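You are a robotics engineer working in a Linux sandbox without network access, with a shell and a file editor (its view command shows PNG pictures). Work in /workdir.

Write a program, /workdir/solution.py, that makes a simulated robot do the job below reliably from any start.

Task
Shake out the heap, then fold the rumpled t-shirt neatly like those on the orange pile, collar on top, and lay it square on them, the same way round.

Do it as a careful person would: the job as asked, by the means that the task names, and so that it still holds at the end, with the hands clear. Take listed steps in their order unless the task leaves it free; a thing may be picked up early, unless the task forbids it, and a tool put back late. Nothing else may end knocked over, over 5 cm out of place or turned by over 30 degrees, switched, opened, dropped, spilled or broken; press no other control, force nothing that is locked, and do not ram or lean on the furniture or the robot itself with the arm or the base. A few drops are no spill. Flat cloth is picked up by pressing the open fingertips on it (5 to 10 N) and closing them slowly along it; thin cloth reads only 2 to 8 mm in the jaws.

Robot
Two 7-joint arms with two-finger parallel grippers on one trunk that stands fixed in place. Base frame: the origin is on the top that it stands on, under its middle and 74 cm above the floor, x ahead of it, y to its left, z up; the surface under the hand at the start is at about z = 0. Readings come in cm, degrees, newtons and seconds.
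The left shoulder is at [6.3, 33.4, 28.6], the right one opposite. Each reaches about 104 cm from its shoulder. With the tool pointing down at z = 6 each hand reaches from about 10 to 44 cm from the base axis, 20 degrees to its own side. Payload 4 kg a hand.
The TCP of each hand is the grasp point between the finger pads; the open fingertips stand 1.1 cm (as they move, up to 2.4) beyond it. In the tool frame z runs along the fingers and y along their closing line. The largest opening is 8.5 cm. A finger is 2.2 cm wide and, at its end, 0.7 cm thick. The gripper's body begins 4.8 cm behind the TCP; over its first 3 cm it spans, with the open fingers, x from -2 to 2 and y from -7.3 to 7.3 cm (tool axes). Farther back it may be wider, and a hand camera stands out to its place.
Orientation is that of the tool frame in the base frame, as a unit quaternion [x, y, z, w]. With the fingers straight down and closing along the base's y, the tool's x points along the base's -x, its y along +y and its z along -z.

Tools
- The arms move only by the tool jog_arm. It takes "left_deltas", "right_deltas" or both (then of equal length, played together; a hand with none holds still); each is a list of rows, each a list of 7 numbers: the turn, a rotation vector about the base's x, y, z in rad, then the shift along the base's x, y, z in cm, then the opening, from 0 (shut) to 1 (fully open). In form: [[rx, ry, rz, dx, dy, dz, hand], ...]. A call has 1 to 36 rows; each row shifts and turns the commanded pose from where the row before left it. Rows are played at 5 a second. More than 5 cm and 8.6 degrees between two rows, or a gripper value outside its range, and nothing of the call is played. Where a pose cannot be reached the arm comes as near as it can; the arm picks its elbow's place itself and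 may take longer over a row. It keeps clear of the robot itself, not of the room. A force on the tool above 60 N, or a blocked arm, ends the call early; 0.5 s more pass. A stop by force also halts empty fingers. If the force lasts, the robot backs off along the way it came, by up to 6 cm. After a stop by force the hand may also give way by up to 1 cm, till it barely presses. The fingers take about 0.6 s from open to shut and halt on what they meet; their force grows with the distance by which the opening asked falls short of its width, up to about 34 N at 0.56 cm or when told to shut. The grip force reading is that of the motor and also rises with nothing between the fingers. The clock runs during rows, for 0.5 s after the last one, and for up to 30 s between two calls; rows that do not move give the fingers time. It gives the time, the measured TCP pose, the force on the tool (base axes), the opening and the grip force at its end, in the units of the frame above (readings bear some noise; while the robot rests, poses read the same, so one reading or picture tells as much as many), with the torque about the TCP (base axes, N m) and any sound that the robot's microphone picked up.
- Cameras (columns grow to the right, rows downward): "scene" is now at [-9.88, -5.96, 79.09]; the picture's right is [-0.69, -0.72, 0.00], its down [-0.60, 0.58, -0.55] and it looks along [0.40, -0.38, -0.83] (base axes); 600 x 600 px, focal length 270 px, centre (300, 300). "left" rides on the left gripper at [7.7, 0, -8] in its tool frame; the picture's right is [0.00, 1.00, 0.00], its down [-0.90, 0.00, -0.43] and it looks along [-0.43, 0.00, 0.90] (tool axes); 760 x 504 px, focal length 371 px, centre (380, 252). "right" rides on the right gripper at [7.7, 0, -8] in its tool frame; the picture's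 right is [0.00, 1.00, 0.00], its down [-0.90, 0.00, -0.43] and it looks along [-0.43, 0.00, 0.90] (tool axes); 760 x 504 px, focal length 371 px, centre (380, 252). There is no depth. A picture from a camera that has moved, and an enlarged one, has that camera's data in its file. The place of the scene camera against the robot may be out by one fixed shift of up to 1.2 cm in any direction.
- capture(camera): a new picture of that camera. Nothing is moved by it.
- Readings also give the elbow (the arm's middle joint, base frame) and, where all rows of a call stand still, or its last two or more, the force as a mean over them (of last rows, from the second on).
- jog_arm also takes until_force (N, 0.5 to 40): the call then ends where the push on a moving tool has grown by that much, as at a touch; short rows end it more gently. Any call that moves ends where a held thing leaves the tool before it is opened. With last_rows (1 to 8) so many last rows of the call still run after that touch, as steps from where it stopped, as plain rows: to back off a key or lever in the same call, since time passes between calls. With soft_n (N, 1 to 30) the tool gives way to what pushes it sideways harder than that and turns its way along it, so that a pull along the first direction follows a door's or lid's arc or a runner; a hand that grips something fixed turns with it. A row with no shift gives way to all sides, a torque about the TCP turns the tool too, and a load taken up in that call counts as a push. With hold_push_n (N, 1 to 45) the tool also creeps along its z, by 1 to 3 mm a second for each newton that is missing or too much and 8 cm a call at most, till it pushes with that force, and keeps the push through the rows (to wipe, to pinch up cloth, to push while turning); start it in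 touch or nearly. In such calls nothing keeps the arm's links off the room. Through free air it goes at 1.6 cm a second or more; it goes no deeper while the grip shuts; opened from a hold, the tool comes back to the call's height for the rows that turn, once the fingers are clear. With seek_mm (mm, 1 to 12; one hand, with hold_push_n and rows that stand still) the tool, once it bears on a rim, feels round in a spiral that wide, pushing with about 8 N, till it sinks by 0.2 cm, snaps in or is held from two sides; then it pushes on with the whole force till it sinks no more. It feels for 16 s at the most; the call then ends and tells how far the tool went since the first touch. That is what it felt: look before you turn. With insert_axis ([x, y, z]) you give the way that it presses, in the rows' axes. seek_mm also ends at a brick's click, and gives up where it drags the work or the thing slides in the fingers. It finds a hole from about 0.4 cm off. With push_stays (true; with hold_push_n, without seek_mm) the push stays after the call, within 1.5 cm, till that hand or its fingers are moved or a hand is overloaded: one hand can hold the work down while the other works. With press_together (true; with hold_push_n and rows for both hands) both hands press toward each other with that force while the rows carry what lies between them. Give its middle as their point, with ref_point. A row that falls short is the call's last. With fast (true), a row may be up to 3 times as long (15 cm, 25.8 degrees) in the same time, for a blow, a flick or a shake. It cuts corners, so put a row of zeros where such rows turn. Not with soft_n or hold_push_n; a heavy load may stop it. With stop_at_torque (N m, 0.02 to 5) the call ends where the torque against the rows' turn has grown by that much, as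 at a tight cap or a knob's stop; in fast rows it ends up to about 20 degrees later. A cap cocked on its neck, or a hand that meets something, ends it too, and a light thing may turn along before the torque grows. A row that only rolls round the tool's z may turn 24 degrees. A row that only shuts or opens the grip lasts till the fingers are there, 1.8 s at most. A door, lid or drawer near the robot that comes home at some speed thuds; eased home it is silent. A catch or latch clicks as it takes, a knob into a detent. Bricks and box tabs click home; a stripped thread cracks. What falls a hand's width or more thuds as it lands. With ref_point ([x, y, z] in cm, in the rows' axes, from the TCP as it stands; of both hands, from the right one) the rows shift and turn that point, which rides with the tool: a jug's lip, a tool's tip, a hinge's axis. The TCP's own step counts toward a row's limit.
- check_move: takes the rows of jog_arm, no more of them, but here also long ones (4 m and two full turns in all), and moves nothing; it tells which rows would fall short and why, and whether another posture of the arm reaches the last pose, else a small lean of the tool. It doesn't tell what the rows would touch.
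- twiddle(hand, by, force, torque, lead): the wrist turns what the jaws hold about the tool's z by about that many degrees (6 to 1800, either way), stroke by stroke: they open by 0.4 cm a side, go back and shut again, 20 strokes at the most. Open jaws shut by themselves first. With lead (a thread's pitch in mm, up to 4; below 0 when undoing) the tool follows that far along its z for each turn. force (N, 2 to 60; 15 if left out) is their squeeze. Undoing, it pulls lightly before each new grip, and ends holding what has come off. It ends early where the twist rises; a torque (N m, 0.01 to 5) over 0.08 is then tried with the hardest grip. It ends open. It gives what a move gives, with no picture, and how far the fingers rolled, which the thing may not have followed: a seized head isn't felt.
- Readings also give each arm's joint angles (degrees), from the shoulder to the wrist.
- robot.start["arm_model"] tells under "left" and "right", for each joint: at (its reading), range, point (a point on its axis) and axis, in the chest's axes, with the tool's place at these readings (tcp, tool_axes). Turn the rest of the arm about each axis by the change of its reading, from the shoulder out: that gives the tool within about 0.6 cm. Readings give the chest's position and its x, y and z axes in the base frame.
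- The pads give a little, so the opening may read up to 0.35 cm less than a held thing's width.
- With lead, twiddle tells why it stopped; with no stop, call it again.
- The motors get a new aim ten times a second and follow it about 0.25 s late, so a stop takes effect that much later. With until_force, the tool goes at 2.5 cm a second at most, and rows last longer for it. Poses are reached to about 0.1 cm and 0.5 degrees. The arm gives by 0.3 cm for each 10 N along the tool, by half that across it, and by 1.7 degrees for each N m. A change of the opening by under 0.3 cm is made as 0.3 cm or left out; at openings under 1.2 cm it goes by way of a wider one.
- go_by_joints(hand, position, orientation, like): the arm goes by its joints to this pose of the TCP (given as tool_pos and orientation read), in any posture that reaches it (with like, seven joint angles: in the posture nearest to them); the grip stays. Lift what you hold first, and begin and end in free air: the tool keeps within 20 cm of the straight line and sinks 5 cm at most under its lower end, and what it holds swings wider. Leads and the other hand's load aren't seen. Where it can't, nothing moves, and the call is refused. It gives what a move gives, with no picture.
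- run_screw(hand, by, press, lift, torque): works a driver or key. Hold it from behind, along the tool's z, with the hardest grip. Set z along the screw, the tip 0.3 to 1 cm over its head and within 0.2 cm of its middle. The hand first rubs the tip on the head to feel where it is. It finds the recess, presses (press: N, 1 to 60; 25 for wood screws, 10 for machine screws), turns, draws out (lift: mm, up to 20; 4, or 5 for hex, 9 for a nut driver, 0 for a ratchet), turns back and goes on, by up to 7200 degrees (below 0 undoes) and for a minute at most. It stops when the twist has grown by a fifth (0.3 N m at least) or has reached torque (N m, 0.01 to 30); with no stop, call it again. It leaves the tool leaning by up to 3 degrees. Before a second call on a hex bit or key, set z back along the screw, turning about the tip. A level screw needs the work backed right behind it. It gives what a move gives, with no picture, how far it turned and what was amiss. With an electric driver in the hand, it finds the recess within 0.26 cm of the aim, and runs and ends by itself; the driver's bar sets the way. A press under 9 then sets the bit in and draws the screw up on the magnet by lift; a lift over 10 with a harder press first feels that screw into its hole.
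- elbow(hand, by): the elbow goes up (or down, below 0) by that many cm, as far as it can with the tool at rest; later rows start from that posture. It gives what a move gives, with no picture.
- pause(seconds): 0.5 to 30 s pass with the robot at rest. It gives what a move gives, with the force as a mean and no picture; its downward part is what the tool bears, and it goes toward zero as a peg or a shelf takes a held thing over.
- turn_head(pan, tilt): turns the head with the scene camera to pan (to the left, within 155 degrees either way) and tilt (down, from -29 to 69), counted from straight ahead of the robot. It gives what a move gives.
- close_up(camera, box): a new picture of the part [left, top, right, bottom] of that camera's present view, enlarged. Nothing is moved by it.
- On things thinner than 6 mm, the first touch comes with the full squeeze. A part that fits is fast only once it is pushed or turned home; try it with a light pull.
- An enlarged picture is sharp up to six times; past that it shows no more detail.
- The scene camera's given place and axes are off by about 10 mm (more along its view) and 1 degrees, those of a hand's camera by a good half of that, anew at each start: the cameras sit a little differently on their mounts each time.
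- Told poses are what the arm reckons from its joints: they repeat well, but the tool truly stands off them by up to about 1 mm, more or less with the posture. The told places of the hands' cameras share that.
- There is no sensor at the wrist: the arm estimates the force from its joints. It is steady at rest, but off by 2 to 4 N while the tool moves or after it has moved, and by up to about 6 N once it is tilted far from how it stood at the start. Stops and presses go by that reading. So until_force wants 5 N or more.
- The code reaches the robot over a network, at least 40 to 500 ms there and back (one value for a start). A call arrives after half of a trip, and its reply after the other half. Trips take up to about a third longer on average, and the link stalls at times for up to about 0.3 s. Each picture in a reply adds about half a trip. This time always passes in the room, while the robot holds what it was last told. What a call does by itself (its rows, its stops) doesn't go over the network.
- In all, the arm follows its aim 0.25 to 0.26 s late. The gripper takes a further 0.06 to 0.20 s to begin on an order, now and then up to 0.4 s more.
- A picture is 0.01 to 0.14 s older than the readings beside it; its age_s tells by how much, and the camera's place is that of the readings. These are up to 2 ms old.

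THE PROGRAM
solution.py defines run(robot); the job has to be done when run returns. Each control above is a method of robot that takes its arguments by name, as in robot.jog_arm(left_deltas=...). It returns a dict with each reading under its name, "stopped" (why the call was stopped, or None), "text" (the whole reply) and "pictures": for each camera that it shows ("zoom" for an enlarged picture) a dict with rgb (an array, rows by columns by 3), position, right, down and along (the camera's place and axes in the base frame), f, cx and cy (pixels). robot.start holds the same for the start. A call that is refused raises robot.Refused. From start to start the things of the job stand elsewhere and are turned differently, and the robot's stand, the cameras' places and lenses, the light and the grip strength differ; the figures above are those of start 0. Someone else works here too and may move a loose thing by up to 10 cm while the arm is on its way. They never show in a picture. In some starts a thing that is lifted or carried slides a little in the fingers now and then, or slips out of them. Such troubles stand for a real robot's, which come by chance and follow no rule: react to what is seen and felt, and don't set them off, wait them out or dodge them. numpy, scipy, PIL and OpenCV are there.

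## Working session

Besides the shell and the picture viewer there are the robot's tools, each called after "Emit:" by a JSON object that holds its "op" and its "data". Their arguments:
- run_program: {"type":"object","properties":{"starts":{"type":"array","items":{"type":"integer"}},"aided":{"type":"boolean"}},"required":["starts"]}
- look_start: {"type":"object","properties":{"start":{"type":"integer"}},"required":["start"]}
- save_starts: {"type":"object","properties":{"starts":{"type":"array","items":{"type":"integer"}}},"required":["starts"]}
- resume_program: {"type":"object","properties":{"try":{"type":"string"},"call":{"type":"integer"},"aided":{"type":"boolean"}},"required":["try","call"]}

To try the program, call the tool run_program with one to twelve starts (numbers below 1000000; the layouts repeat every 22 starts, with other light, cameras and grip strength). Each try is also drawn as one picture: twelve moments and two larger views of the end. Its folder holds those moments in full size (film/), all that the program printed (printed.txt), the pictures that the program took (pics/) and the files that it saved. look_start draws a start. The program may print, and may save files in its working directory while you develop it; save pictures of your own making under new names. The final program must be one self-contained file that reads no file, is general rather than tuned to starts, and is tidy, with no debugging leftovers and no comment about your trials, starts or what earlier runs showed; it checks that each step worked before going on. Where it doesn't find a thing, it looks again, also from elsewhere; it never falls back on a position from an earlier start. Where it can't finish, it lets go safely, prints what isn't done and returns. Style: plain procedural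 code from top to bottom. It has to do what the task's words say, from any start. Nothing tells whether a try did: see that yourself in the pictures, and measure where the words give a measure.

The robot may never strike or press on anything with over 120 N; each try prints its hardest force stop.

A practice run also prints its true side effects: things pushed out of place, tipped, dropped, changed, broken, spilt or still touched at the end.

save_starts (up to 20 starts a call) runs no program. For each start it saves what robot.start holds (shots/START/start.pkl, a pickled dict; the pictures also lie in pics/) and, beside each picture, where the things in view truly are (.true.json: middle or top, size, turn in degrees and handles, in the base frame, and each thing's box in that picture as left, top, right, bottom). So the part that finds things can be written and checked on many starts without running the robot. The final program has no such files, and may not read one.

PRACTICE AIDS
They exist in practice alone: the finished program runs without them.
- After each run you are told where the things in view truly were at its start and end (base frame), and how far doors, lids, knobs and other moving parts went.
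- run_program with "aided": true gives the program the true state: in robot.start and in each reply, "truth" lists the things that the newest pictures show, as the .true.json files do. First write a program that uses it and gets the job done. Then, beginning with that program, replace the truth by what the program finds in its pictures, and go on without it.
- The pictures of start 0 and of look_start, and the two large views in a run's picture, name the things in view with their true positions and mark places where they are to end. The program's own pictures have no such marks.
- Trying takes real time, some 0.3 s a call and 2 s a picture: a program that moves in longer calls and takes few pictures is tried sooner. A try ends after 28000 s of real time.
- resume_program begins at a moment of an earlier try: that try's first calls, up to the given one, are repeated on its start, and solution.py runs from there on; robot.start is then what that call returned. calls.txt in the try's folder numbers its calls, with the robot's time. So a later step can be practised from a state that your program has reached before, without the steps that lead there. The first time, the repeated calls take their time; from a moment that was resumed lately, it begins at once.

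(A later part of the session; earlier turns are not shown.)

```bash
cd /workdir; cat src/70_grips.py src/75_shirt.py
```

```text
# ---------------------------------------------------------------- gripping and carrying cloth

INSET = 3.3  # cm from the cloth's edge to where the fingers meet in a pinch
CARRY = 6  # the number of points from a pinch to where the cloth hangs


def holds(hand):
    return known.pose[hand][6] == 0 and known.reading[hand + "_width"] > 0.1


def approach(paths, poses):
    """Bring the hands over the poses, with their elbows ready for the paths."""
    above = {}
    for hand, pose in poses.items():
        shifts = at(np.vstack([[0, 0], 4 * unit(np.arange(0, 360, 45))]), 8)
        options = changed(np.tile(pose, (len(shifts), 1)), shifts)
        beside = other_shape(hand, {**poses, **above}) if len(poses) == 2 else None
        above[hand] = options[np.argmin(strain(clearance(hand, options, beside)) + 0.3 * length(shifts[:, :2]))]
        if len(poses) == 1:
            make_way(hand, np.vstack([above[hand], paths[hand]]))
    travel(above)
    ready_elbows(paths)


def release(hands, onward=(0, 0)):
    """Open the fingers, brush the held bit of cloth on by that much (for all hands or each), and take them out of it."""
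    options = []
    for part, rise in ((1, 0.3), (1, 3), (0.5, 0.3), (0.5, 3), (0, 0.3), (0, 3)) if hands else ():
        paths = {}
        for hand, brush in zip(hands, np.broadcast_to(onward, (len(hands), 2))):
            _, across, along = tool_turn(known.pose[hand]).as_matrix()[0].T
            pose = changed(known.pose[hand], abs(across[2]) * PINCH_OPENING / 2 * UP, PINCH_OPENING)
            brushed = changed(pose, part * at(brush, 0))
            paths[hand] = [pose, pose, brushed, changed(brushed, 7 * normed(rise * UP - along))]
        rows = rows_through(from_here(paths))
        options.append((min(0.5, *(foreseen_room(h, joints_now(h), rows)[0][0, 1:].min() for h in hands)), paths))
        if options[-1][0] == 0.5:
            break
    if options:
        play(max(options, key=lambda option: option[0])[1], 3.5)


def pinch(paths, outward, opening=PINCH_OPENING, thickness=0.1):
    """Press the open fingertips on the cloth at the start of the paths and close them slowly along it.

    The inner finger stays where it is. The outer one, lower by the pressed cloth's thickness, sweeps the cloth in
    to it. If a hand comes up empty, all let go again.
    """
    tipped = np.r_[0, 0, 0, 0, -np.degrees(thickness / opening) * unit(outward), 0]
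    paths = {h: np.vstack([path[0] + tipped, path[1:]]) for h, path in paths.items()}
    for path in paths.values():
        path[0, :3] = hand_point(path[0])[0] + path[0, :3] - hand_point(path[0] - tipped)[0]
    poses = {h: opened(paths[h][0], outward, opening)[0] for h in paths}
    approach(paths, poses)
    play({h: [changed(poses[h], (z + thickness) * UP) for z in (3.5, 0.5)] for h in paths})
    parts = np.r_[0, 0, 0, 0, np.linspace(0, 1, 8), 1, 1]
    play({h: [changed(known.pose[h], k * at(paths[h][0, :2] - poses[h][:2], 0), (1 - k) * opening) for k in parts]
          for h in paths}, hold_push_n=8)
    log('PINCH',[known.reading[h+'_width'] for h in paths])
    if not all(holds(hand) for hand in paths):
        snap('missed',25)
        release(paths)
        raise Missed("the fingers shut on nothing")


def follow(paths, step=4.8, **options):
    """Play the paths of hands that hold cloth."""
    done = play({h: changed(path, opening=0) for h, path in paths.items()}, step, **options)
    if not all(holds(hand) for hand in paths):
        raise Failed("the shirt slipped from the fingers")
    if not done and known.reading["stopped"]:
        raise Failed("a hand was held up with the shirt in it")


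def settle(hands):
    follow({h: [known.pose[h]] * 4 for h in hands})


def shake(hands, times=1):
    """Shake the hanging shirt with quick strokes down and up."""
    follow({h: [changed(known.pose[h], -drop * UP) for drop in (11, 11, 0, 0) * times] for h in hands}, 14, fast=True)


def stretch(most):
    """Draw the hands apart, step by step, until the cloth between them is taut. Gives the span that it has then."""
    least_pull = 2.0
    while True:
        apart = fingertips("left") - fingertips("right")
        pull = np.subtract(known.reading["right_force"], known.reading["left_force"]) @ normed(apart) / 2
        log('  stretch',round(length(apart),1),round(pull,1))
        if pull > least_pull + 2.5:
            return length(apart) - 3
        least_pull = np.clip(pull, 0, least_pull)
        wider = {h: [changed(known.pose[h], 1.3 * sign * normed(apart))] * 2 for h, sign in SIGNS.items()}
        wider = {h: path[:1] for h, path in wider.items() if path_clearance({h: path}) > 0}
        if length(apart) > most - 1.3 or not wider:
            return length(apart)
        follow(wider)
        if length(fingertips("left") - fingertips("right")) < length(apart) + 0.5:
            return length(apart)


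def plan_carry(starts, ends, outward=None, slack=15, turn=None):
    """(cost, paths) to lift cloth at the starts, carry it to the first of the ends, and go on through the others."""
    here, there = np.array(list(starts.values())), np.array([ends[h][0] for h in starts])
    if turn is None:
        before, after = (wrap(angle(p["left"] - p["right"]) - 90) for p in (starts, {h: ends[h][0] for h in ends}))
        turn = after - before
    spin = Rotation.from_rotvec(np.radians(turn) * UP)
    parts, rises = np.array([0, 0, 0, 0.3, 0.65, 1]), np.array([0, 0.15, 0.55, 0.9, 1, 1])
    offsets = here - here.mean(0), spin.inv().apply(there - there.mean(0))
    points = np.array([here.mean(0) + k * (there - here).mean(0)
                       + Rotation.from_rotvec(np.radians(k[0] * turn) * UP).apply((1 - k) * offsets[0] + k * offsets[1])
                       for k in np.c_[parts, parts, rises]])
    turns, bow = np.r_[parts, np.ones(len(next(iter(ends.values()))) - 1)] * turn, np.array([[0, 0, 0.3, 1, 1, 0]]).T
    return cheapest((plan_strokes({h: np.vstack([points[:, i] + bow * bulge, ends[h][1:]]) for i, h in enumerate(starts)},
                                  outward, slack, turns) for bulge in ([0, 0, 0], [7, 0, 0], [0, 0, -5], [14, 0, -3], [-7, 0, 0])), 45)


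def carry(paths, step=4.8):
    """Lift the cloth along the first part of the paths. Gives the rest of them."""
    for start, end in ((1, 3), (3, CARRY)):
        follow({h: path[start:end] for h, path in paths.items()}, step)
        ready_elbows({h: path[end - 1:] for h, path in paths.items()})
    return {h: path[CARRY - 1:] for h, path in paths.items()}


# ---------------------------------------------------------------- the shirt's shape
# In the shirt's own frame the hem lies along x and the collar toward y.

HALF_OUTLINE = np.array([[17.7, 0], [17.6, 29.6], [21, 27.6], [27, 36.3], [17.3, 43.8], [6, 47.2], [0, 45.8]])
OUTLINE = np.vstack([HALF_OUTLINE, HALF_OUTLINE[-2::-1] * [-1, 1]])
SIDE_CORNERS = HALF_OUTLINE[[0, 3]]  # the hem's corner and the sleeve's tip
SIDE_GRIPS = SIDE_CORNERS + [[-INSET, 2], [-INSET, 0]]
HALF_WIDTH, SHIRT_LENGTH = 10.6, 47.0  # with both sides folded
END_INSET = 2.0  # cm from the folded sides to where the hands hold the shoulders


def area(mask):
    return mask.sum() * PIXEL ** 2


def signed_distance(mask):
    """How far (cm) each pixel lies outside the mask; below 0 inside."""
    return PIXEL * (distance_transform_edt(~mask) - distance_transform_edt(mask))


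SHAPE = signed_distance(cv2.fillPoly(np.zeros((320, 320), np.uint8),
                                     [np.round((OUTLINE + [40, 16]) / PIXEL).astype(np.int32)], 1) > 0)


def off_shirt(points):
    """How far points of the shirt's frame lie outside its outline."""
    return map_coordinates(SHAPE, np.moveaxis((points + [40, 16]) / PIXEL, -1, 0)[::-1], order=1, mode="nearest")


def read(view, image, xy):
    """The values of an image of the plan view's size at the points."""
    return map_coordinates(image.astype(float), np.moveaxis((xy - view.xy[0, 0]) / PIXEL, -1, 0)[::-1], order=1, mode="nearest")


def shirt_view(view):
    """The plan view with the pile taken out of it, and with the shirt's patch and the seen part of its rim."""
    eye = view.pic["position"]
    on_top = eye[:2] + (view.xy - eye[:2]) * (eye[2] - known.pile_top) / (eye[2] - view.z)
    view.seen &= np.minimum(pile_distance(view.xy), pile_distance(on_top)) > 1.2
    cloth = view.cloth & view.seen & (np.minimum(*wall_distances(view.xy)) > -8)
    view.shirt = [*blobs(cv2.morphologyEx(cloth.astype(np.uint8), cv2.MORPH_CLOSE, disc(0.8)), 60), cloth & False][0]
    view.bare = view.seen & ~view.shirt
    view.rim = view.xy[view.shirt & (signed_distance(view.bare) < 1.5 * PIXEL)]
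    return view


def beyond_fold(points, fold):
    """How far points lie beyond a fold, which is [heading, distance from the shirt's middle]."""
    return (points - [0, 25]) @ unit(fold[0]) - fold[1]


def folded_over(points, fold):
    return points - 2 * np.maximum(beyond_fold(points, fold), 0)[..., None] * unit(fold[0])


def off_layers(points, fold):
    """How far points lie outside each of the two layers of the folded shirt."""
    beyond = beyond_fold(points, fold)
    return np.maximum([off_shirt(points), off_shirt(points - 2 * beyond[..., None] * unit(fold[0]))], beyond)


def radii(points, middle):
    """How far the points reach from the middle in each of 72 directions."""
    out = np.zeros(72)
    np.maximum.at(out, np.round(angle(points - middle) / 5).astype(int) % 72, length(points - middle))
    return out


def fit_sheet(view):
    """(misfit in cm, frame, fold) of the once folded shirt that matches the patch best."""
    grid, edge = square((0, 25), 80, 1.0).reshape(-1, 2), between(np.vstack([OUTLINE, OUTLINE[:1]]), 6)
    middle = view.xy[view.shirt].mean(0)
    turned = np.array([np.roll(radii(view.xy[view.shirt], middle), -k) for k in range(72)])
    guesses = []
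    for fold in [(heading, distance) for heading in range(0, 360, 10) for distance in range(0, 22, 3)]:
        body = grid[off_layers(grid, fold).min(0) < 0]
        errors = abs(turned - radii(body, body.mean(0))).mean(1)
        frame = np.array([*middle, 5.0 * errors.argmin()])
        guesses.append((errors.min(), *placed(-body.mean(0, keepdims=True), frame)[0], frame[2], *fold))
    to_bare, to_cloth, rim = signed_distance(view.bare), signed_distance(view.shirt), view.rim[::4]

    def misfit(x):
        model = placed(folded_over(edge, x[3:]), x[:3])
        uncovered = np.clip(read(view, to_cloth, model), 0, np.maximum(2 - 4 * read(view, to_bare, model), 0))
        return np.r_[off_layers(within(rim, x[:3]), x[3:]).min(0) / len(rim) ** 0.5, uncovered / len(edge) ** 0.5]

    best = min((least_squares(misfit, guess[1:], loss="soft_l1", f_scale=0.1, x_scale=[1, 1, 2, 3, 1], max_nfev=20)
                for guess in sorted(guesses)[:14]), key=lambda fit: length(fit.fun))
    return length(best.fun), best.x[:3], best.x[3:]


def outermost(view, guess, way, radius):
    """The point of the shirt's rim near the guess that lies farthest that way; the guess itself where the rim is hidden."""
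    near = view.rim[length(view.rim - guess) < radius]
    return near[np.argmax(near @ way)] if view.seen[length(view.xy - guess) < 2.5].all() and len(near) else guess


def free_sides(view):
    """(grips, outward heading) for each side of the spread shirt whose hem corner and sleeve lie free."""
    misfit, frame, fold = fit_sheet(view)
    log('sheet',round(misfit,2),fold,'area',area(view.shirt))
    dbg(view,'sheet',view.shirt,lines=[placed(folded_over(between(np.vstack([OUTLINE,OUTLINE[:1]]),10),fold),frame)])
    for side in (1, -1) if misfit < 1.4 else ():
        beyond = beyond_fold(SIDE_CORNERS * [side, 1], fold)
        layer = int(beyond.sum() > 0)
        corners, grips = (folded_over(points * [side, 1], fold) for points in (SIDE_CORNERS, SIDE_GRIPS))
        free = (abs(beyond) < 5) | ((off_layers(grips, fold)[1 - layer] > 1.5) & ((beyond > 0) == layer))
        hem, sleeve = placed(corners, frame)
        along = normed(sleeve - hem)
        outward = unit(angle(along) + 90 * side * (2 * layer - 1))
        hem = outermost(view, outermost(view, hem, 0.6 * outward - along, 5) + 2 * along, outward, 1.2)
        edges = np.array([hem, outermost(view, sleeve, outward + 0.3 * along, 5)])
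        if free.all() and pile_distance(edges).min() > 1.5 and view.shirt[length(view.xy - edges[1] + outward) < 2].any():
            yield edges - INSET * outward, angle(outward)


def facing_side(hem, sleeve):
    """1 if the print faces to the right of the line from the hem's corner to the sleeve that the shirt hangs by, else -1."""
    along = normed(SIDE_GRIPS[1] - SIDE_GRIPS[0])
    chest = within(square((0, 33), 28), np.array([*SIDE_GRIPS[0], angle(along)]))
    points = hem + chest[..., :1] * normed(sleeve - hem) - chest[..., 1:] * UP
    view = view_of(scene_picture(points[::110, ::110].reshape(-1, 3)), points)
    closed = solid(cv2.morphologyEx(view.cloth.astype(np.uint8), cv2.MORPH_CLOSE, disc(0.8)) > 0)
    log('front: cloth',area(closed),'seen',area(view.seen),'print',area(printed(view,closed))); keep('front',view.rgb); _pickle.dump((view,hem,sleeve,DEV.shirt),open(f'front_{DEV.n:03d}.pkl','wb'))
    if area(closed) < 250:
        raise Failed("the shirt does not hang open")
    camera_on_right = unit(angle(sleeve - hem) - 90) @ (known.scene["position"] - hem)[:2] > 0
    return 1 if camera_on_right == (area(printed(view, closed)) > 4) else -1


def crease_frame(view, frame, side):
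    """The frame, moved and turned so that the shirt's straight edge lies at x = side * HALF_WIDTH; None if none is seen."""
    for band in (6, 3):
        rim = within(view.rim, frame) - [side * HALF_WIDTH, 0]
        rim = rim[(abs(rim[:, 0]) < band) & (abs(rim[:, 1] - 22.5) < 19)][::3]
        if len(rim) < 20 or np.ptp(rim[:, 1]) < 18:
            return None
        slope, offset = theilslopes(rim[:, 0], rim[:, 1], method="joint")[:2]
        frame = np.array([*placed([[offset, 0]], frame)[0], frame[2] - np.degrees(np.arctan(slope))])
    return frame


def open_side(view, frame, side):
    """The frame of the once folded shirt, and in it the grips at the hem's corner and the sleeve of its open side."""
    log('FRAME z',frame)
    planned, frame = frame, crease_frame(view, frame, side)
    dbg(view,'z',view.shirt,lines=[placed(ONCE_FOLDED*[side,1],planned if frame is None else frame)])
    if frame is None:
        raise Failed("the first fold has no straight edge")
    rim = within(view.rim, frame) * [-side, 1]
    corner = rim[np.argmax(rim @ [0.6, -0.8])]
    hem = rim[np.argmax(rim[:, 0] - 3 * abs(rim[:, 1] - corner[1] - 2))]
    sleeve = rim[np.argmax(rim @ [0.96, 0.28] - 3 * np.maximum(hem[1] + 24 - rim[:, 1], 0))]
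    grips = (np.array([hem, sleeve]) - [INSET, 0]) * [-side, 1]
    shift = [0, grips[0, 1] - SIDE_GRIPS[0, 1]]
    log('! open',within(frame[:2],planned),wrap(frame[2]-planned[2]).round(),hem,sleeve)
    return np.array([*placed([shift], frame)[0], frame[2]]), grips - shift


def reach_along(points, xs):
    """How far the points reach along y at each of the xs."""
    return np.array([points[abs(points[:, 0] - x) < 1.2, 1].max() for x in xs])


def measure_strip(view, frame):
    """The frame of the shirt with both sides folded (its hem at y = 0), its length, and the grips at its shoulders."""
    log('FRAME strip',frame); dbg(view,'strip',view.shirt,lines=[placed(STRIP,frame)])
    edges = [crease_frame(view, frame, side) for side in (1, -1)]
    if any(edge is None for edge in edges):
        raise Failed("the strip has no straight sides")
    ends = np.array([placed([[side * HALF_WIDTH, 0], [side * HALF_WIDTH, 45]], edge) for side, edge in zip((1, -1), edges)])
    frame = np.array([*ends[:, 0].mean(0), angle(ends[:, 1].mean(0) - ends[:, 0].mean(0)) - 90])
    widths, points = length(ends[0] - ends[1]), within(view.xy[view.shirt], frame)
    hem = -np.median(reach_along(points * [1, -1], np.arange(-6, 7, 2)))
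    points, frame[:2] = points - [0, hem], placed([[0, hem]], frame)[0]
    xs = (widths[1] / 2 - END_INSET) * np.array([1, -1])
    size, shoulders = points[:, 1].max(), reach_along(points, xs)
    log('! strip',widths,'out',np.array([points[:,0].max(),points[:,0].min()]),'len',round(size,1),'shoulders',shoulders)
    return frame, size, np.c_[xs, shoulders - INSET]
```

```bash
cd /workdir; cat src/80_opening.py
```

```text
# ---------------------------------------------------------------- shaking the shirt out
# Spread between a corner of its hem (at +x) and the far sleeve, the shirt lies as a sheet that is folded once.

SHEET = np.array([[29, -1], [15, 21], [19, 27], [10, 33], [-14, 24], [-23, 13], [-28, -1]])
SHEET_GRIPS = np.array([[24.5, 0], [8, 29]])  # at the hem's corner and the sleeve of its free side


def find_shirt():
    """A plan view of the shirt from the scene camera, starting where it was last put."""
    size = 84
    for _ in range(4):
        view = shirt_view(watch(known.shirt, size, 0.5))
        expected, known.shirt = known.shirt, view.xy[view.shirt].mean(0) if view.shirt.any() else known.shirt
        if view.shirt.any() and size == 84 and length(known.shirt - expected) < 14:
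            dbg(view,'shirt',view.shirt); log('shirt area',area(view.shirt))
            return view
        size = 84 if view.shirt.any() else 170
    raise Failed("the shirt was not seen")


def take_heap(heap):
    """Take the top of the heap in the hand that reaches it best, deeper each time that the fingers shut on nothing."""
    hand = min(HANDS, key=lambda h: reach_cost(h, at([heap, heap], [5, 40])).sum() + 0.02 * length(heap - known.shoulder[h][:2]))
    path = plan_strokes({hand: at([heap] * 3, [0, 20, 40])}, 0, 90)[1][hand]
    pose = changed(path[0], opening=4.5)
    approach({hand: changed(path, 5 * UP)}, {hand: changed(pose, 9 * UP)})
    for z in (6.5, 3):
        play({hand: [changed(pose, z * UP), changed(pose, z * UP, 0)]})
        if holds(hand):
            return hand
    pinch({hand: path}, pose[3] + 90)
    return hand


def take_corner(hand, view, corner):
    """Pinch a corner of the shirt."""
    points = view.xy[view.shirt]
    outward = normed(corner - points[length(points - corner) < 5].mean(0))
    pinch(plan_strokes({hand: at([corner - INSET * outward] * 3, [0, 15, 30])}, angle(outward), 30)[1], angle(outward))


def take_far_corner(view, best_hand):
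    """Pinch a corner that stands out, far from where the shirt was last held; best_hand does if it can. Gives the hand."""
    middle, rim = view.xy[view.shirt].mean(0), view.rim
    corners = rim[np.unique(np.argmax(rim @ unit(np.arange(0, 360, 15)).T, 0))]
    grips = at(corners - INSET * normed(corners - middle), 0)
    bluntness = np.array([area(view.shirt & (length(view.xy - corner) < 8)) for corner in corners])
    costs = 0.2 * bluntness - length(corners[:, None] - known.held).min(1) + np.random.default_rng().normal(0, 1, len(corners))
    hand, corner = np.unravel_index(np.argmin([costs + 0.5 * reach_cost(h, grips) + 8 * (h != best_hand) for h in HANDS]),
                                    (2, len(corners)))
    dbg(view,'apex',view.shirt,[corners[corner],*known.held])
    take_corner(HANDS[hand], view, corners[corner])
    return HANDS[hand]


def trail(hand, high, low, tail):
    """Lift the shirt high and shake it, then draw it down and along so that its lowest tip lies on the table."""
    run, now, other = high - low, fingertips(hand), OTHER[hand]
    own = np.array([[0, 0, high], [run / 2, 0, (high + low) / 2], [run, 0, low]])

    def reach(frames):
        points = {hand: placed(own, frames), other: placed([[run - tail, 0, 0]] * 3, frames)}
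        return (pair_cost(*(points[h][:, 2:] for h in HANDS)) + reach_cost(hand, points[hand]).max(1)
                + 0.02 * length(frames[:, :2] - now[:2]))

    frame = best_frames([[-3, -5], [run + 4, -8], [run + 4, 8], [-3, 5]], reach)[0][1]
    own, known.shirt = placed(own, frame), placed([[run / 2, 0]], frame)[0]
    log('trail frame',frame)
    points = np.vstack([between([now, at(now + 0.3 * (own[0] - now), max(now[2], 0.6 * high)), own[0]], 2), own[1:]])
    path = plan_strokes({hand: np.vstack([now, points])}, slack=120)[1][hand]
    make_way(hand, path)
    follow({hand: path[1:2]})
    ready_elbows({hand: path[2:]})
    follow({hand: path[2:5]})
    shake([hand])
    follow({hand: path[5:]})
    return placed([[run - tail, 0]], frame)[0]


def take_tip(hand, tip):
    """Pinch the tip of the tail that trails from the other hand, looking for it anew if that fails."""
    holder = fingertips(OTHER[hand])[:2]
    for tries_left in (2, 1, 0):
        view = shirt_view(look_down(tip, 70, 0.5, [hand], 46 - 4 * tries_left))
        if view.shirt.any():
            points = view.xy[view.shirt]
            tip = points[np.argmax(points @ normed(tip - holder))]
            dbg(view,'tip',view.shirt,[tip,holder]); log('tip',tip)
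            try:
                return take_corner(hand, view, tip)
            except Missed:
                pass
    raise Failed("the shirt's tip was not caught")


def by_hand(pair, first_hand):
    return dict(zip((first_hand, OTHER[first_hand]), pair))


def in_hands(pair, first_hand, frames):
    """Each hand's path of the pair, placed in the frames."""
    return by_hand([placed(points, frames) for points in pair], first_hand)


def rough_cost(pair, first_hand, frames):
    return pair_cost(**in_hands(pair, first_hand, frames))


def spread_points(side, span, drop=35):
    """The left and the right hand's paths that lay down a sheet which hangs from them; it comes to lie toward side * y."""
    way = (drop + 2.5, drop + 4), (drop + 2, drop - 1), (drop / 2 + 2, drop / 2 + 2.5), (1.5, 6), (0, 1)
    return np.array([[[sign * span / 2, side * y, z] for y, z in way] for sign in (1, -1)])


@remembered
def spread_places():
    """(cost, frame, side, hem's hand) of the places for spreading the shirt and taking it by its free side, the best first."""
    places = []
    for side, hand in product((1, -1), HANDS):
        sheet, grips = SHEET * [SIGNS[hand], side], SHEET_GRIPS * [SIGNS[hand], side]
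        laying, taking = spread_points(side, 53)[:, [1, 2, 4]], joined(at(grips, 0), at(grips, 15))

        def taking_costs(frames):
            return [rough_cost(taking, h, frames) + hold_cost(h) for h in HANDS]

        def reach(frames):
            cramped = np.maximum(7 - pile_distance(placed(grips, frames)), 0) ** 2
            return rough_cost(laying, "left", frames) + np.minimum(*taking_costs(frames)) + cramped.sum(-1)

        for cost, frame in best_frames(sheet, reach, 3):
            taker, outward = HANDS[np.argmin(taking_costs(frame))], angle(np.array([SIGNS[hand], side]) * [31, 18])
            cost += pinch_cost(taking, taker, frame, outward, 30) - rough_cost(taking, taker, frame)
            cost += pinch_cost(laying[:, ::-1], "left", frame, 90 - 90 * SIGNS[hand], 90) - rough_cost(laying, "left", frame)
            places.append((cost, frame, side, hand))
    places = sorted(places, key=lambda place: place[0])
    log('places spread',[(round(c),f.round().tolist(),s,h) for c,f,s,h in places[:5]])
    return places[:3]


def spread():
    """Stretch the shirt between the two hands, shake it out and lay it down."""
    starts, plans = {h: fingertips(h) for h in HANDS}, []
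    for rough, frame, side, _ in spread_places():
        ends = in_hands(np.hstack([spread_points(side, 39)[:, :1], spread_points(side, 53)]), "left", frame)
        cost, paths = plan_carry(starts, ends, slack=90)
        plans.append((cost + rough, paths, frame, side))
        log('spread',rough,frame,side,cost)
        if cost < 60:
            break
    _, paths, frame, side = min(plans, key=lambda plan: plan[0])
    known.shirt = placed([[0, 15 * side]], frame)[0]
    ready_elbows(paths)
    paths = carry(paths)
    wider = at(unit(frame[2]), 0) * (stretch(58) - 53) / 2
    paths = {h: changed(paths[h][1:], sign * wider) for h, sign in SIGNS.items()}
    follow({h: [path[0]] * 2 for h, path in paths.items()})
    shake(HANDS, 2)
    snap('hang')
    follow({h: path[1:] for h, path in paths.items()}, 4.0)
    known.held = np.array([fingertips(h)[:2] for h in HANDS])
    release(HANDS, 3 * unit(frame[2] + np.array([0, 180])))


def shake_out(hand):
    """With the shirt in one hand: find its lowest corner for the other hand, and spread it between them."""
    take_tip(OTHER[hand], trail(hand, 60, 26, 31))
    spread()


def loosen(heap):
    """Pick up the heap, shake it and lay it down at length."""
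    hand = take_heap(heap)
    trail(hand, 42, 4, 28)
    known.held = fingertips(hand)[None, :2]
    release([hand])


def let_go():
    """Let down what the hands hold, on the free table, and open them."""
    holding = [h for h in HANDS if holds(h) and fingertips(h)[2] > 9][:1]
    try:
        release([h for h in HANDS if not known.pose[h][6] and h not in holding])
        for hand in holding:
            trail(hand, max(fingertips(hand)[2], 30), 4, 0)
    except Failed as why:
        print(f"Letting go where the hands are: {why}.")
    release([h for h in HANDS if not known.pose[h][6]])
    known.held = None if holding or known.held is None else known.shirt[None]
```

```bash
cd /workdir; cat src/85_folding.py src/99_run.py
```

```text
# ---------------------------------------------------------------- the folds and their places
# The shirt is folded face down: one side, then the other. That strip is hung by its shoulders and folded in half
# onto the pile. A pair of paths has the hem's before the sleeve's, or that toward the shirt's +x before the other.

SIDE_SPAN = length(SIDE_GRIPS[1] - SIDE_GRIPS[0])
SHOULDER_GRIPS = np.array([[HALF_WIDTH - END_INSET, 42.5], [END_INSET - HALF_WIDTH, 42.5]])
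STRIP = np.array([[HALF_WIDTH, 0], [HALF_WIDTH, SHIRT_LENGTH], [-HALF_WIDTH, SHIRT_LENGTH], [-HALF_WIDTH, 0]])
ONCE_FOLDED = np.vstack([STRIP[:2], HALF_OUTLINE[-2::-1] * [-1, 1]])
SLANT = 0.12


def joined(*parts):
    """One pair of paths from pairs of points and pairs of paths."""
    return np.concatenate([np.reshape(part, (2, -1, 3)) for part in parts], 1)


def over(starts, creases, height):
    """The paths on which held cloth goes from the starts to their mirror images beyond the creases."""
    out = (starts - creases)[:, None]
    rise = length(out) * [0.55, 0.72, 0.52, 0] + [1.5, 1.5, 1.5, height]
    return at(creases[:, None] + out * np.array([[0.65], [0], [-0.65], [-1]]), rise)


def first_fold_points(side, span=SIDE_SPAN):
    """The paths that lay down the shirt which hangs by one side, and fold that side over along side * x."""
    crease = np.array([[-31.5, 43], [-31, 38.5], [-22, 32], [-7.5, 19], [0.3, 9.3]] + [[HALF_WIDTH, 1.5]] * 4)
    flap = np.array([[0, 1]] * 4 + [[0.45, 0.89], [0.87, 0.5], [0, 0.8], [-0.7, 0.55], [-1, 0]])
    behind, pair = HALF_WIDTH - crease[:, 0], []
    for x, y in SIDE_GRIPS:
        across, up = (crease + (x - HALF_WIDTH + 0.6) * flap).T
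        pair.append(np.c_[side * across, y + SLANT * behind, up + SLANT * (20 - y) * np.minimum(behind / 15, 1)])
    middle = np.mean(pair, 0)
    return middle + normed(pair - middle) * (span - np.linspace(0, 1.5, len(flap)))[:, None] / 2


def open_grips(side):
    """Where the open side is held, when the other one is folded along side * x."""
    return SIDE_GRIPS * [-side, 1]


def second_fold_points(side, grips):
    return joined(at(grips, 0), over(grips, np.c_[[-side * (HALF_WIDTH + 0.4)] * 2, grips[:, 1]], 1.8))


def stacking_points(grips=SHOULDER_GRIPS, size=SHIRT_LENGTH):
    """The paths, in the pile's frame, that lay the hem of the hanging strip on the pile, and the upper half over it."""
    half, pair = known.pile_size[0] / 2 + 0.4, []
    hem = size - 3 * half - 1.1
    for x, y in grips:
        upper = 2 * half - (size - y) - 1
        way = [(hem + 1.5, y + 4), (hem + 1.5, y + 1), (hem - 2.5, y - 3), (-half - 0.5, y - hem - half + 0.5)]
        way += [(1 - half + upper * out, 1 + upper * up) for out, up in ((0.38, 0.88), (0.76, 0.6), (0.95, 0.25), (1, 0.05))]
        pair.append([[along, x * 1.04, known.pile_top + z] for along, z in way])
    return np.array(pair)


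def pinch_cost(pair, first_hand, frame, outward, slack):
    """The planned cost of a pair of paths in the frame, which start with a pinch."""
    return plan_strokes(in_hands(pair, first_hand, frame), frame[2] + outward, slack)[0]


@remembered
def stacking_hand():
    """The hand that takes the folded shirt's +x side to the pile."""
    return min(HANDS, key=lambda hand: pinch_cost(stacking_points()[:, [-1, 3, 1]], hand, known.pile, 0, 0))


@remembered
def first_fold_places(side, hem_hand, next_hand=None):
    """(cost, frame) of the best places for the first fold, and for all that follows or for next_hand to take the other hem."""
    steps = [(first_fold_points(side)[:, [-1, 5, 3, 1]], hem_hand, 0, 0)]
    if next_hand:
        steps += [(joined(at(open_grips(side), 0), at(open_grips(side), 5)), next_hand, 90 + 90 * side, 30)]
    else:
        steps += [(second_fold_points(side, open_grips(side))[:, [0, 2, -1]], hem_hand, 90 + 90 * side, 30),
                  (joined(at(SHOULDER_GRIPS, 0), at(SHOULDER_GRIPS, 10)), stacking_hand(), 90, 15)]

    def reach(frames):
        cramped = np.maximum(5 - table_room(placed(SIDE_CORNERS * [-side, 1], frames)), 0) ** 2
        return sum(rough_cost(pair, hand, frames) for pair, hand, *_ in steps) + cramped.sum(-1)

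    places = [(cost + sum(pinch_cost(pair, hand, frame, *how) - rough_cost(pair, hand, frame) for pair, hand, *how in steps), frame)
              for cost, frame in best_frames(ONCE_FOLDED * [side, 1], reach, 6 if next_hand else 10, 4, 4)]
    places = sorted(places, key=lambda place: place[0])[:3]
    log('places',side,hem_hand,next_hand,[(round(c),f.round().tolist()) for c,f in places])
    return places


def laying_options(side, hem_hand):
    """(cost, frame, way, whether folding goes on from there) for laying down the shirt that hangs by that side.

    Where the room does not let the folding go on, it is laid so that its other side can be taken.
    """
    best = {(s, h): first_fold_places(s, h)[0][0] for s in (1, -1) for h in HANDS}
    next_hand = min(best, key=best.get)[1]
    changing = 25 + min(best[-side, next_hand], min(best.values()) + 80)
    options = [(cost, frame, side, True) for cost, frame in first_fold_places(side, hem_hand)]
    if options[0][0] > changing:
        options += [(cost + changing, frame, way, False) for way in (1, -1)
                    for cost, frame in first_fold_places(way, hem_hand, next_hand)]
    return sorted(options, key=lambda option: option[0])[:3]


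def hold_cost(hem_hand):
    """What it adds to the cost of folding, if the hem is taken in this hand rather than in the other one."""
    costs = {h: np.mean([laying_options(side, h)[0][0] for side in (1, -1)]) for h in HANDS}
    return 0.6 * (costs[hem_hand] - min(costs.values()))


def showing_points(hem_hand, near):
    """Points from which the shirt hangs by one side, with its face or its back toward the scene camera."""
    points = np.c_[[0, 0], SIDE_GRIPS[:, 1] - 19, SIDE_GRIPS[:, 0] + 31][:, None]

    def reach(frames):
        sight = frames[:, :2] - known.scene["position"][:2]
        return (rough_cost(points, hem_hand, frames) + 20 * (1 - abs((normed(sight) * unit(frames[:, 2])).sum(1)))
                + 0.1 * abs(length(sight) - 50) + 0.03 * length(frames[:, :2] - near))

    return in_hands(points, hem_hand, best_frames([[-4, -20], [4, -20], [4, 26], [-4, 26]], reach)[0][1])


# ---------------------------------------------------------------- folding

def take_side(sides):
    """Hang the shirt by the hem's corner and the sleeve of one of the sides. Gives the hem's hand, or None if it cannot."""
    extra = {h: hold_cost(h) for h in HANDS}
    options = [(pair_cost(**by_hand(at(grips, 0)[:, None], h)), by_hand(at(grips, 0), h), outward, h)
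               for grips, outward in sides for h in HANDS]

    def plans():
        for rough, starts, outward, hand in sorted(options, key=lambda option: option[0] + extra[option[3]]):
            if rough < 130:
                cost, paths = plan_carry(starts, showing_points(hand, starts[hand][:2]), outward, 30)
                if path_clearance({h: opened(path[[0, 0]], outward) for h, path in paths.items()}) > 0.3:
                    yield cost + extra[hand], paths, outward, hand

    plan = cheapest(plans(), 60)
    log('take side',[round(o[0]) for o in options],plan[0])
    if plan[0] > 150:
        return None
    _, paths, outward, hem_hand = plan
    pinch(paths, outward)
    carry(paths)
    return hem_hand


def fold_first_side(hem_hand):
    """Lay the hanging shirt down and fold the held side over. Gives its frame and side, and whether folding can go on."""
    span = min(stretch(42) - 1, SIDE_SPAN + 1.5)
    if span < 31:
        raise Failed("the hands do not hold one side of the shirt")
    apart = fingertips("left") - fingertips("right")
    follow({h: [changed(known.pose[h], sign * (span - length(apart)) / 2 * normed(apart))] for h, sign in SIGNS.items()})
    shake(HANDS, 1)
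    settle(HANDS)
    starts = {h: fingertips(h) for h in HANDS}
    side = facing_side(starts[hem_hand], starts[OTHER[hem_hand]])

    def plans():
        for rough, frame, way, last in laying_options(side, hem_hand):
            cost, paths = plan_carry(starts, in_hands(first_fold_points(way, span), hem_hand, frame), slack=30)
            yield rough + 0.5 * cost, paths, frame, way, last

    cost, paths, frame, way, last = cheapest(plans(), laying_options(side, hem_hand)[0][0] + 25)
    log('first fold',way,hem_hand,round(cost),frame,'span',span,'side',side,last)
    known.shirt = placed([[-5 * way, 23]], frame)[0]
    paths = carry(paths)
    settle(HANDS)
    snap('zhang')
    follow({h: path[1:6] for h, path in paths.items()}, 3.5)
    follow({h: path[6:] for h, path in paths.items()}, 2.5)
    release(HANDS, -3.5 * way * unit(frame[2]))
    return frame, way, last


def take_open_side(frame, side):
    """Hang the once folded shirt by its other side. Gives the hem's hand."""
    frame, grips = open_side(find_shirt(), frame, side)
    hem_hand = take_side([(placed(grips, frame), frame[2] + 90 + 90 * side)])
    if hem_hand is None:
        raise Failed("the shirt's open side is out of reach")
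    return hem_hand


def fold_second_side(frame, side):
    """Fold the open side over, so that the strip is as wide as the pile. Gives the strip's frame."""
    frame, grips = open_side(find_shirt(), frame, side)
    points, outward = second_fold_points(side, grips), frame[2] + 90 + 90 * side
    hands = sorted(HANDS, key=lambda hand: rough_cost(points, hand, frame))
    cost, paths = cheapest((plan_strokes(in_hands(points, hand, frame), outward, 30) for hand in hands), 40)
    log('second fold',side,round(cost),frame,grips.tolist())
    pinch(paths, outward)
    known.shirt = placed([[0, 23]], frame)[0]
    follow({h: path[1:] for h, path in paths.items()}, 2.5)
    release(HANDS, 3.5 * side * unit(frame[2]))
    return frame


def find_pile_again():
    """Look whether the pile has been moved."""
    likeness, frame = find_face(look_down(known.pile, 44, known.pile_top).pic, known.pile_top)
    log('! pile',round(likeness,2),within(frame[:2],known.pile),frame[2]-known.pile[2])
    if likeness < 0.7:
        raise Failed("the pile's top does not lie free")
    known.pile = frame


def stack(frame):
    """Lift the strip by its shoulders and fold it in half onto the pile."""
    frame, size, grips = measure_strip(find_shirt(), frame)
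    find_pile_again()
    hang_and_stack(frame, size, grips, 0)


def hang_and_stack(frame, size, grips, z):
    starts = by_hand(placed(at(grips, z), frame), stacking_hand())
    cost, paths = plan_carry(starts, in_hands(stacking_points(grips, size), stacking_hand(), known.pile), frame[2] + 90, 15)
    log('stack',round(cost))
    pinch(paths, frame[2] + 90, thickness=0.3)
    paths = carry(paths, 4.0)
    settle(HANDS)
    snap('over',30)
    follow({h: path[1:4] for h, path in paths.items()}, 3.0)
    snap('half',22)
    follow({h: path[4:] for h, path in paths.items()}, 3.0)
    known.shirt = known.pile[:2]
    snap('down',22)
    release(HANDS, 3.5 * unit(known.pile[2]))


def check_stack():
    v=look_down(known.pile[:2],44,known.pile_top+1.2); dbg(v,'endclose',lines=[placed(np.array([[1,1],[1,-1],[-1,-1],[-1,1]])*known.pile_size/2,known.pile)])
    log('FRAME endclose',known.pile)
    likeness,f=find_face(v.pic,v.z); log('! done',round(likeness,2),within(f[:2],known.pile),f[2]-known.pile[2]); log('TRUTH',DEV.truth)


# ---------------------------------------------------------------- the job

def retried(step, *arguments):
    """Do a step, and again with a new look if the fingers missed the cloth."""
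    for _ in range(2):
        try:
            return step(*arguments)
        except Missed as why:
            if not all(known.pose[h][6] for h in HANDS):
                raise
            print(f"Trying again: {why}.")
            log('FAILED',why,[f.name for f in _tb.extract_tb(_sys.exc_info()[2])][1:])
    return step(*arguments)


def hang_by_side():
    """Shake the shirt out until one side lies free, and hang it by that. Gives the hem's hand."""
    for _ in range(10):
        view = find_shirt()
        if known.held is None:
            dev_gate()
            loosen(known.shirt)
        else:
            hem_hand = area(view.shirt) > 700 and take_side(free_sides(view))
            if hem_hand:
                return hem_hand
            dev_gate()
            shake_out(take_far_corner(view, OTHER[spread_places()[0][3]]))
    raise Failed("the shirt did not come open")


def fold_and_stack():
    frame, side, ready = fold_first_side(retried(hang_by_side))
    for _ in range(3):
        if not ready:
            frame, side, ready = fold_first_side(retried(take_open_side, frame, side))
    if not ready:
        raise Failed("the shirt does not lie so that it can be folded")
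    frame = retried(fold_second_side, frame, side)
    retried(stack, frame)
    check_stack()


def run(robot):
    begin(robot)
    shots = survey()
    map_reach()
    known.shirt, known.held = find_pile_and_heap([pic for _, pic in shots]), None
    for _ in range(8):
        try:
            fold_and_stack()
            return
        except Failed as why:
            print(f"Starting over: {why}.")
            log('FAILED',why,[f.name for f in _tb.extract_tb(_sys.exc_info()[2])][1:])
            let_go()
    print("Not done: the shirt does not lie neatly folded on the pile.")
```

```bash
cd /workdir; cat dev/e7.py dev/devtools.py dev/ed.py
```

```text
import sys as _sys
class OutOfTime(BaseException): pass
WALL,GATE=4900,2750
def dev_gate():
    if _time.time()-DEV.t0>GATE: raise OutOfTime()
def packet_way(ys,size):
    h=known.pile_size[0]/2+0.4; L=size-3.3
    way=(h+1,L+4),(h+1,L+1.2),(h-1.5,L-2.5),(h-0.57*L,0.52*L),(h-0.86*L,5),(h-L,2.0)
    return np.array([[[x,y,known.pile_top+z] for x,z in way] for y in ys])
def move_packet(starts,ends,outward,onward,thick,turn=None):
    cost,paths=plan_carry(starts,ends,outward,15,turn); log('! move',round(cost))
    pinch(paths,outward,3.8,thick); paths=carry(paths,3.5); settle(list(paths)); snap('over',26)
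    follow({h:p[1:] for h,p in paths.items()},2.5); snap('down',22); release(list(paths),onward*unit(known.pile[2]))
def halved(frame,size,grips,mode):
    crease=size-24.0
    g=grips if mode=='S' else np.c_[grips[:,0],[INSET]*2]; out=frame[2]+(90 if mode=='S' else -90)
    points=joined(at(g,0),over(g,np.c_[g[:,0]*0.98,[crease]*2],2.5))
    cost,paths=cheapest((plan_strokes(in_hands(points,h,frame),out,15) for h in HANDS),20); log('! halve',mode,round(cost))
    pinch(paths,out,thickness=0.3); follow({h:p[1:] for h,p in paths.items()},3.0); release(HANDS,-3.5*unit(out))
    known.shirt=placed([[0,12 if mode=='S' else 35]],frame)[0]
    view=shirt_view(look_down(known.shirt,50,1.0)); p=within(view.xy[view.shirt],frame)
    log('FRAME packet',np.r_[placed([[0,-23 if mode=='S' else 0]],frame)[0],frame[2]]); dbg(view,'packet',view.shirt)
    s=1 if mode in'SO' else -1; xs=grips[:,0]; end=s*reach_along(p*[1,s],xs); log('! packet',np.ptp(p,axis=0),end)
    starts=by_hand(placed(at(np.c_[xs,end-s*3.5],0),frame),stacking_hand()); L=np.ptp(p[:,1])
    if mode=='O':
        way=(-L/2-1,L+1),(-L/2,L-4.5),(-1.5,11),(5,5),(L/2-4.8,2.2); ends=np.array([[[x,y,known.pile_top+z] for x,z in way] for y in xs])
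    else: ends=packet_way(xs,L)
    move_packet(starts,in_hands(ends,stacking_hand(),known.pile),frame[2]+90*s,3.5 if mode=='O' else -3.0,0.55)
def on_pile():
    c=within(np.array(DEV.shirt['corners']),known.pile); return c.min(0),c.max(0)
def again(mode):
    lo,hi=on_pile(); log('! again',mode,lo,hi); z=known.pile_top; mid=(lo[1]+hi[1])/2; ys=np.array([8.3,-8.3])
    if mode=='T':
        starts=by_hand(placed(at(np.c_[[min(hi[0],13)-4.5]*2,mid+ys],z+0.3),known.pile),stacking_hand())
        cost,paths=plan_carry(starts,in_hands(stacking_points(),stacking_hand(),known.pile),known.pile[2],15); log('stack',round(cost))
        pinch(paths,known.pile[2],thickness=0.3); paths=carry(paths,4.0); settle(HANDS); snap('over',30)
        follow({h:p[1:] for h,p in paths.items()},3.0); snap('down',22); release(HANDS,3.5*unit(known.pile[2])); return
    if mode=='1': ys=ys[:1]*0
    hand=stacking_hand() if mode=='2' else min(HANDS,key=lambda h:length(known.shoulder[h][:2]-known.pile[:2]))
    starts=by_hand(placed(at(np.c_[0*ys+lo[0]+3.5,mid+ys],z),known.pile),hand)
    move_packet(starts,in_hands(packet_way(ys,23.8),hand,known.pile),known.pile[2]+180,-3.0,0.4,0.0)
def stack(frame):
    frame,size,grips=measure_strip(find_shirt(),frame); find_pile_again()
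    mode=CHAIN[0]; log('! mode',mode)
    hang_and_stack(frame,size,grips,0) if mode=='T' else halved(frame,size,grips,mode)
    for mode in CHAIN[1:]:
        check_stack()
        for _ in range(2):
            try: again(mode); break
            except Failed as why: log('! again failed',why); release([h for h in HANDS if not known.pose[h][6]]); stand_back(known.pile,20)
_run=run
def run(robot):
    global CHAIN
    CHAIN=VARIANT.get(start_no()%22,'T2T'); log('! chain',CHAIN)
    try: _run(Logged(robot))
    except OutOfTime: log('! out of wall time')
    except Exception: log(_tb.format_exc()); print(_tb.format_exc()[-300:])
VARIANT={1:'T1T',2:'TT1',3:'T1T',5:'TTT',7:'T1T',9:'TT1',17:'TTT',20:'T1T',0:'S1T',8:'T2T',14:'T2T',18:'V2T'}
# practice-only wrapper: logs calls and the true state
import time as _time, pickle as _pickle, os as _os, traceback as _tb
np.set_printoptions(precision=1,suppress=True,linewidth=220)
DEV=SimpleNamespace(f=open('log.txt','a'),t0=_time.time(),n=0,shirt=None,truth=None,k=0)
def log(*a): print(*a,file=DEV.f,flush=True)
def _note(r):
    if r.get('truth'):
        DEV.truth=r['truth']
        for t in r['truth']:
            if 'club' in t['name']: DEV.shirt=t
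def own(i): return np.array(DEV.shirt['own_corners'][i])
def save_state():
    d={k:v for k,v in vars(known).items() if k not in('robot',)}
    _pickle.dump(d,open(f'state_{DEV.n}.pkl','wb')); log('## state saved at call',DEV.n)
def load_state(robot,path):
    vars(known).update(_pickle.load(open(path,'rb'))); known.robot=robot; DEV.n=int(path.split('_')[-1][:-4])
def keep(name,img):
    DEV.k+=1; cv2.imwrite(f'dbg_{DEV.n:03d}_{name}.png',np.ascontiguousarray(img[...,::-1]) if img.ndim==3 else img)
class Logged:
    def __init__(s,r): s.r=r; s.start=r.start; s.Refused=r.Refused; _note(r.start)
    def __getattr__(s,name):
        def f(**k):
            if _time.time()-DEV.t0>WALL: raise OutOfTime()
            t=_time.time(); r=getattr(s.r,name)(**k); _note(r); DEV.n+=1
            if 'left_tool_pos' in r:
                with open('calls.pkl','ab') as fh: _pickle.dump((name,k,{a:b for a,b in r.items() if a not in('pictures','truth')}),fh)
            if 'left_tool_pos' in r:
                extra=[l[:230] for l in r['text'].split('\n') if not l.startswith(('left_','right_','chest','head','time','left joints','right joints','stop'))]
                rows=len(k.get('left_deltas',k.get('right_deltas',[])))
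                o=' '.join(f"{h[0].upper()}{np.array(r[h+'_tool_pos'])} y{known.pose[h][3]:.0f} l{known.pose[h][4]:.0f},{known.pose[h][5]:.0f} w{r[h+'_width']} F{np.array(r[h+'_force'])}" for h in HANDS if h+'_deltas' in k or not rows)
                log(f"[{DEV.n} {name}{rows} t={r['time']} wall={_time.time()-t:.0f}/{_time.time()-DEV.t0:.0f}]",o,r['stopped'] or '',extra or '')
                for h in HANDS:
                    e=length(arm_shape(h,known.pose[h])[0][0][-4]-r[h+'_elbow'])
                    if e>10 and h+'_deltas' in k: log('      ELBOW',h,'off by',round(e),r[h+'_joint angles'])
                if DEV.shirt and DEV.shirt!=getattr(DEV,'last',None): DEV.last=t=DEV.shirt; log('      own',t['own_corners'],'neck',t['neck'],'open',t['lies_open'],'top',t['top_z'])
            else: log(f'[{DEV.n} {name} {k if name!="check_move" else r["text"]}]')
            return r
        return f
def dbg(view,name,blob=None,pts=(),lines=()):
    im=view.rgb.copy(); im[~view.seen]//=2; labels=[]
    px=lambda p: tuple(np.round((np.asarray(p)[:2]-view.xy[0,0])/PIXEL).astype(int).tolist())
    if blob is not None: cv2.drawContours(im,cv2.findContours(blob.astype(np.uint8),cv2.RETR_EXTERNAL,cv2.CHAIN_APPROX_NONE)[0],-1,(255,255,0),1)
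    for l in lines: cv2.polylines(im,[np.array([px(p) for p in l])],True,(0,255,0),1)
    for p in pts: cv2.circle(im,px(p),2,(0,255,0),-1)
    if DEV.shirt:
        for i,c in enumerate(DEV.shirt['own_corners']+[DEV.shirt['neck']]): cv2.circle(im,px(c),2,(0,0,255),-1); labels.append(('0123N'[i],px(c)))
    im=np.ascontiguousarray(np.rot90(im[::-1],1)); n=len(im)
    for t,(u,v) in labels: cv2.putText(im,t,(n-1-v,n-1-u),0,0.4,(0,255,255),1)
    keep(name,im)
    _pickle.dump((dict(view.pic),view.xy[len(view.xy)//2,len(view.xy)//2],len(view.xy)*PIXEL,view.z,DEV.shirt,{k:getattr(known,k,None) for k in('room','pile','pile_size','pile_top','pose','shoulder')}),open(f'view_{DEV.n:03d}_{name}.pkl','wb'))
def snap(name,r=38):
    m=np.mean([fingertips(h) for h in HANDS if not known.pose[h][6]],0); m[2]=max(m[2]-18,m[2]/2)
    keep(name,take_picture('scene',m+r*np.array([known.scene['right'],-known.scene['right']]))['rgb'])
def start_no(): return int(_os.getcwd().split('start')[-1].split('_')[0])
def guarded(f):
    def g(robot):
        try: f(robot)
        except Exception: log(_tb.format_exc()); print(_tb.format_exc()[-300:])
    return g
def sub(f,a,b):
    f='/workdir/src/'+[x for x in __import__('os').listdir('/workdir/src') if x.startswith(f)][0] if f[0].isdigit() else f
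    s=open(f).read(); assert s.count(a)==1,(f,s.count(a),a); open(f,'w').write(s.replace(a,b))
```

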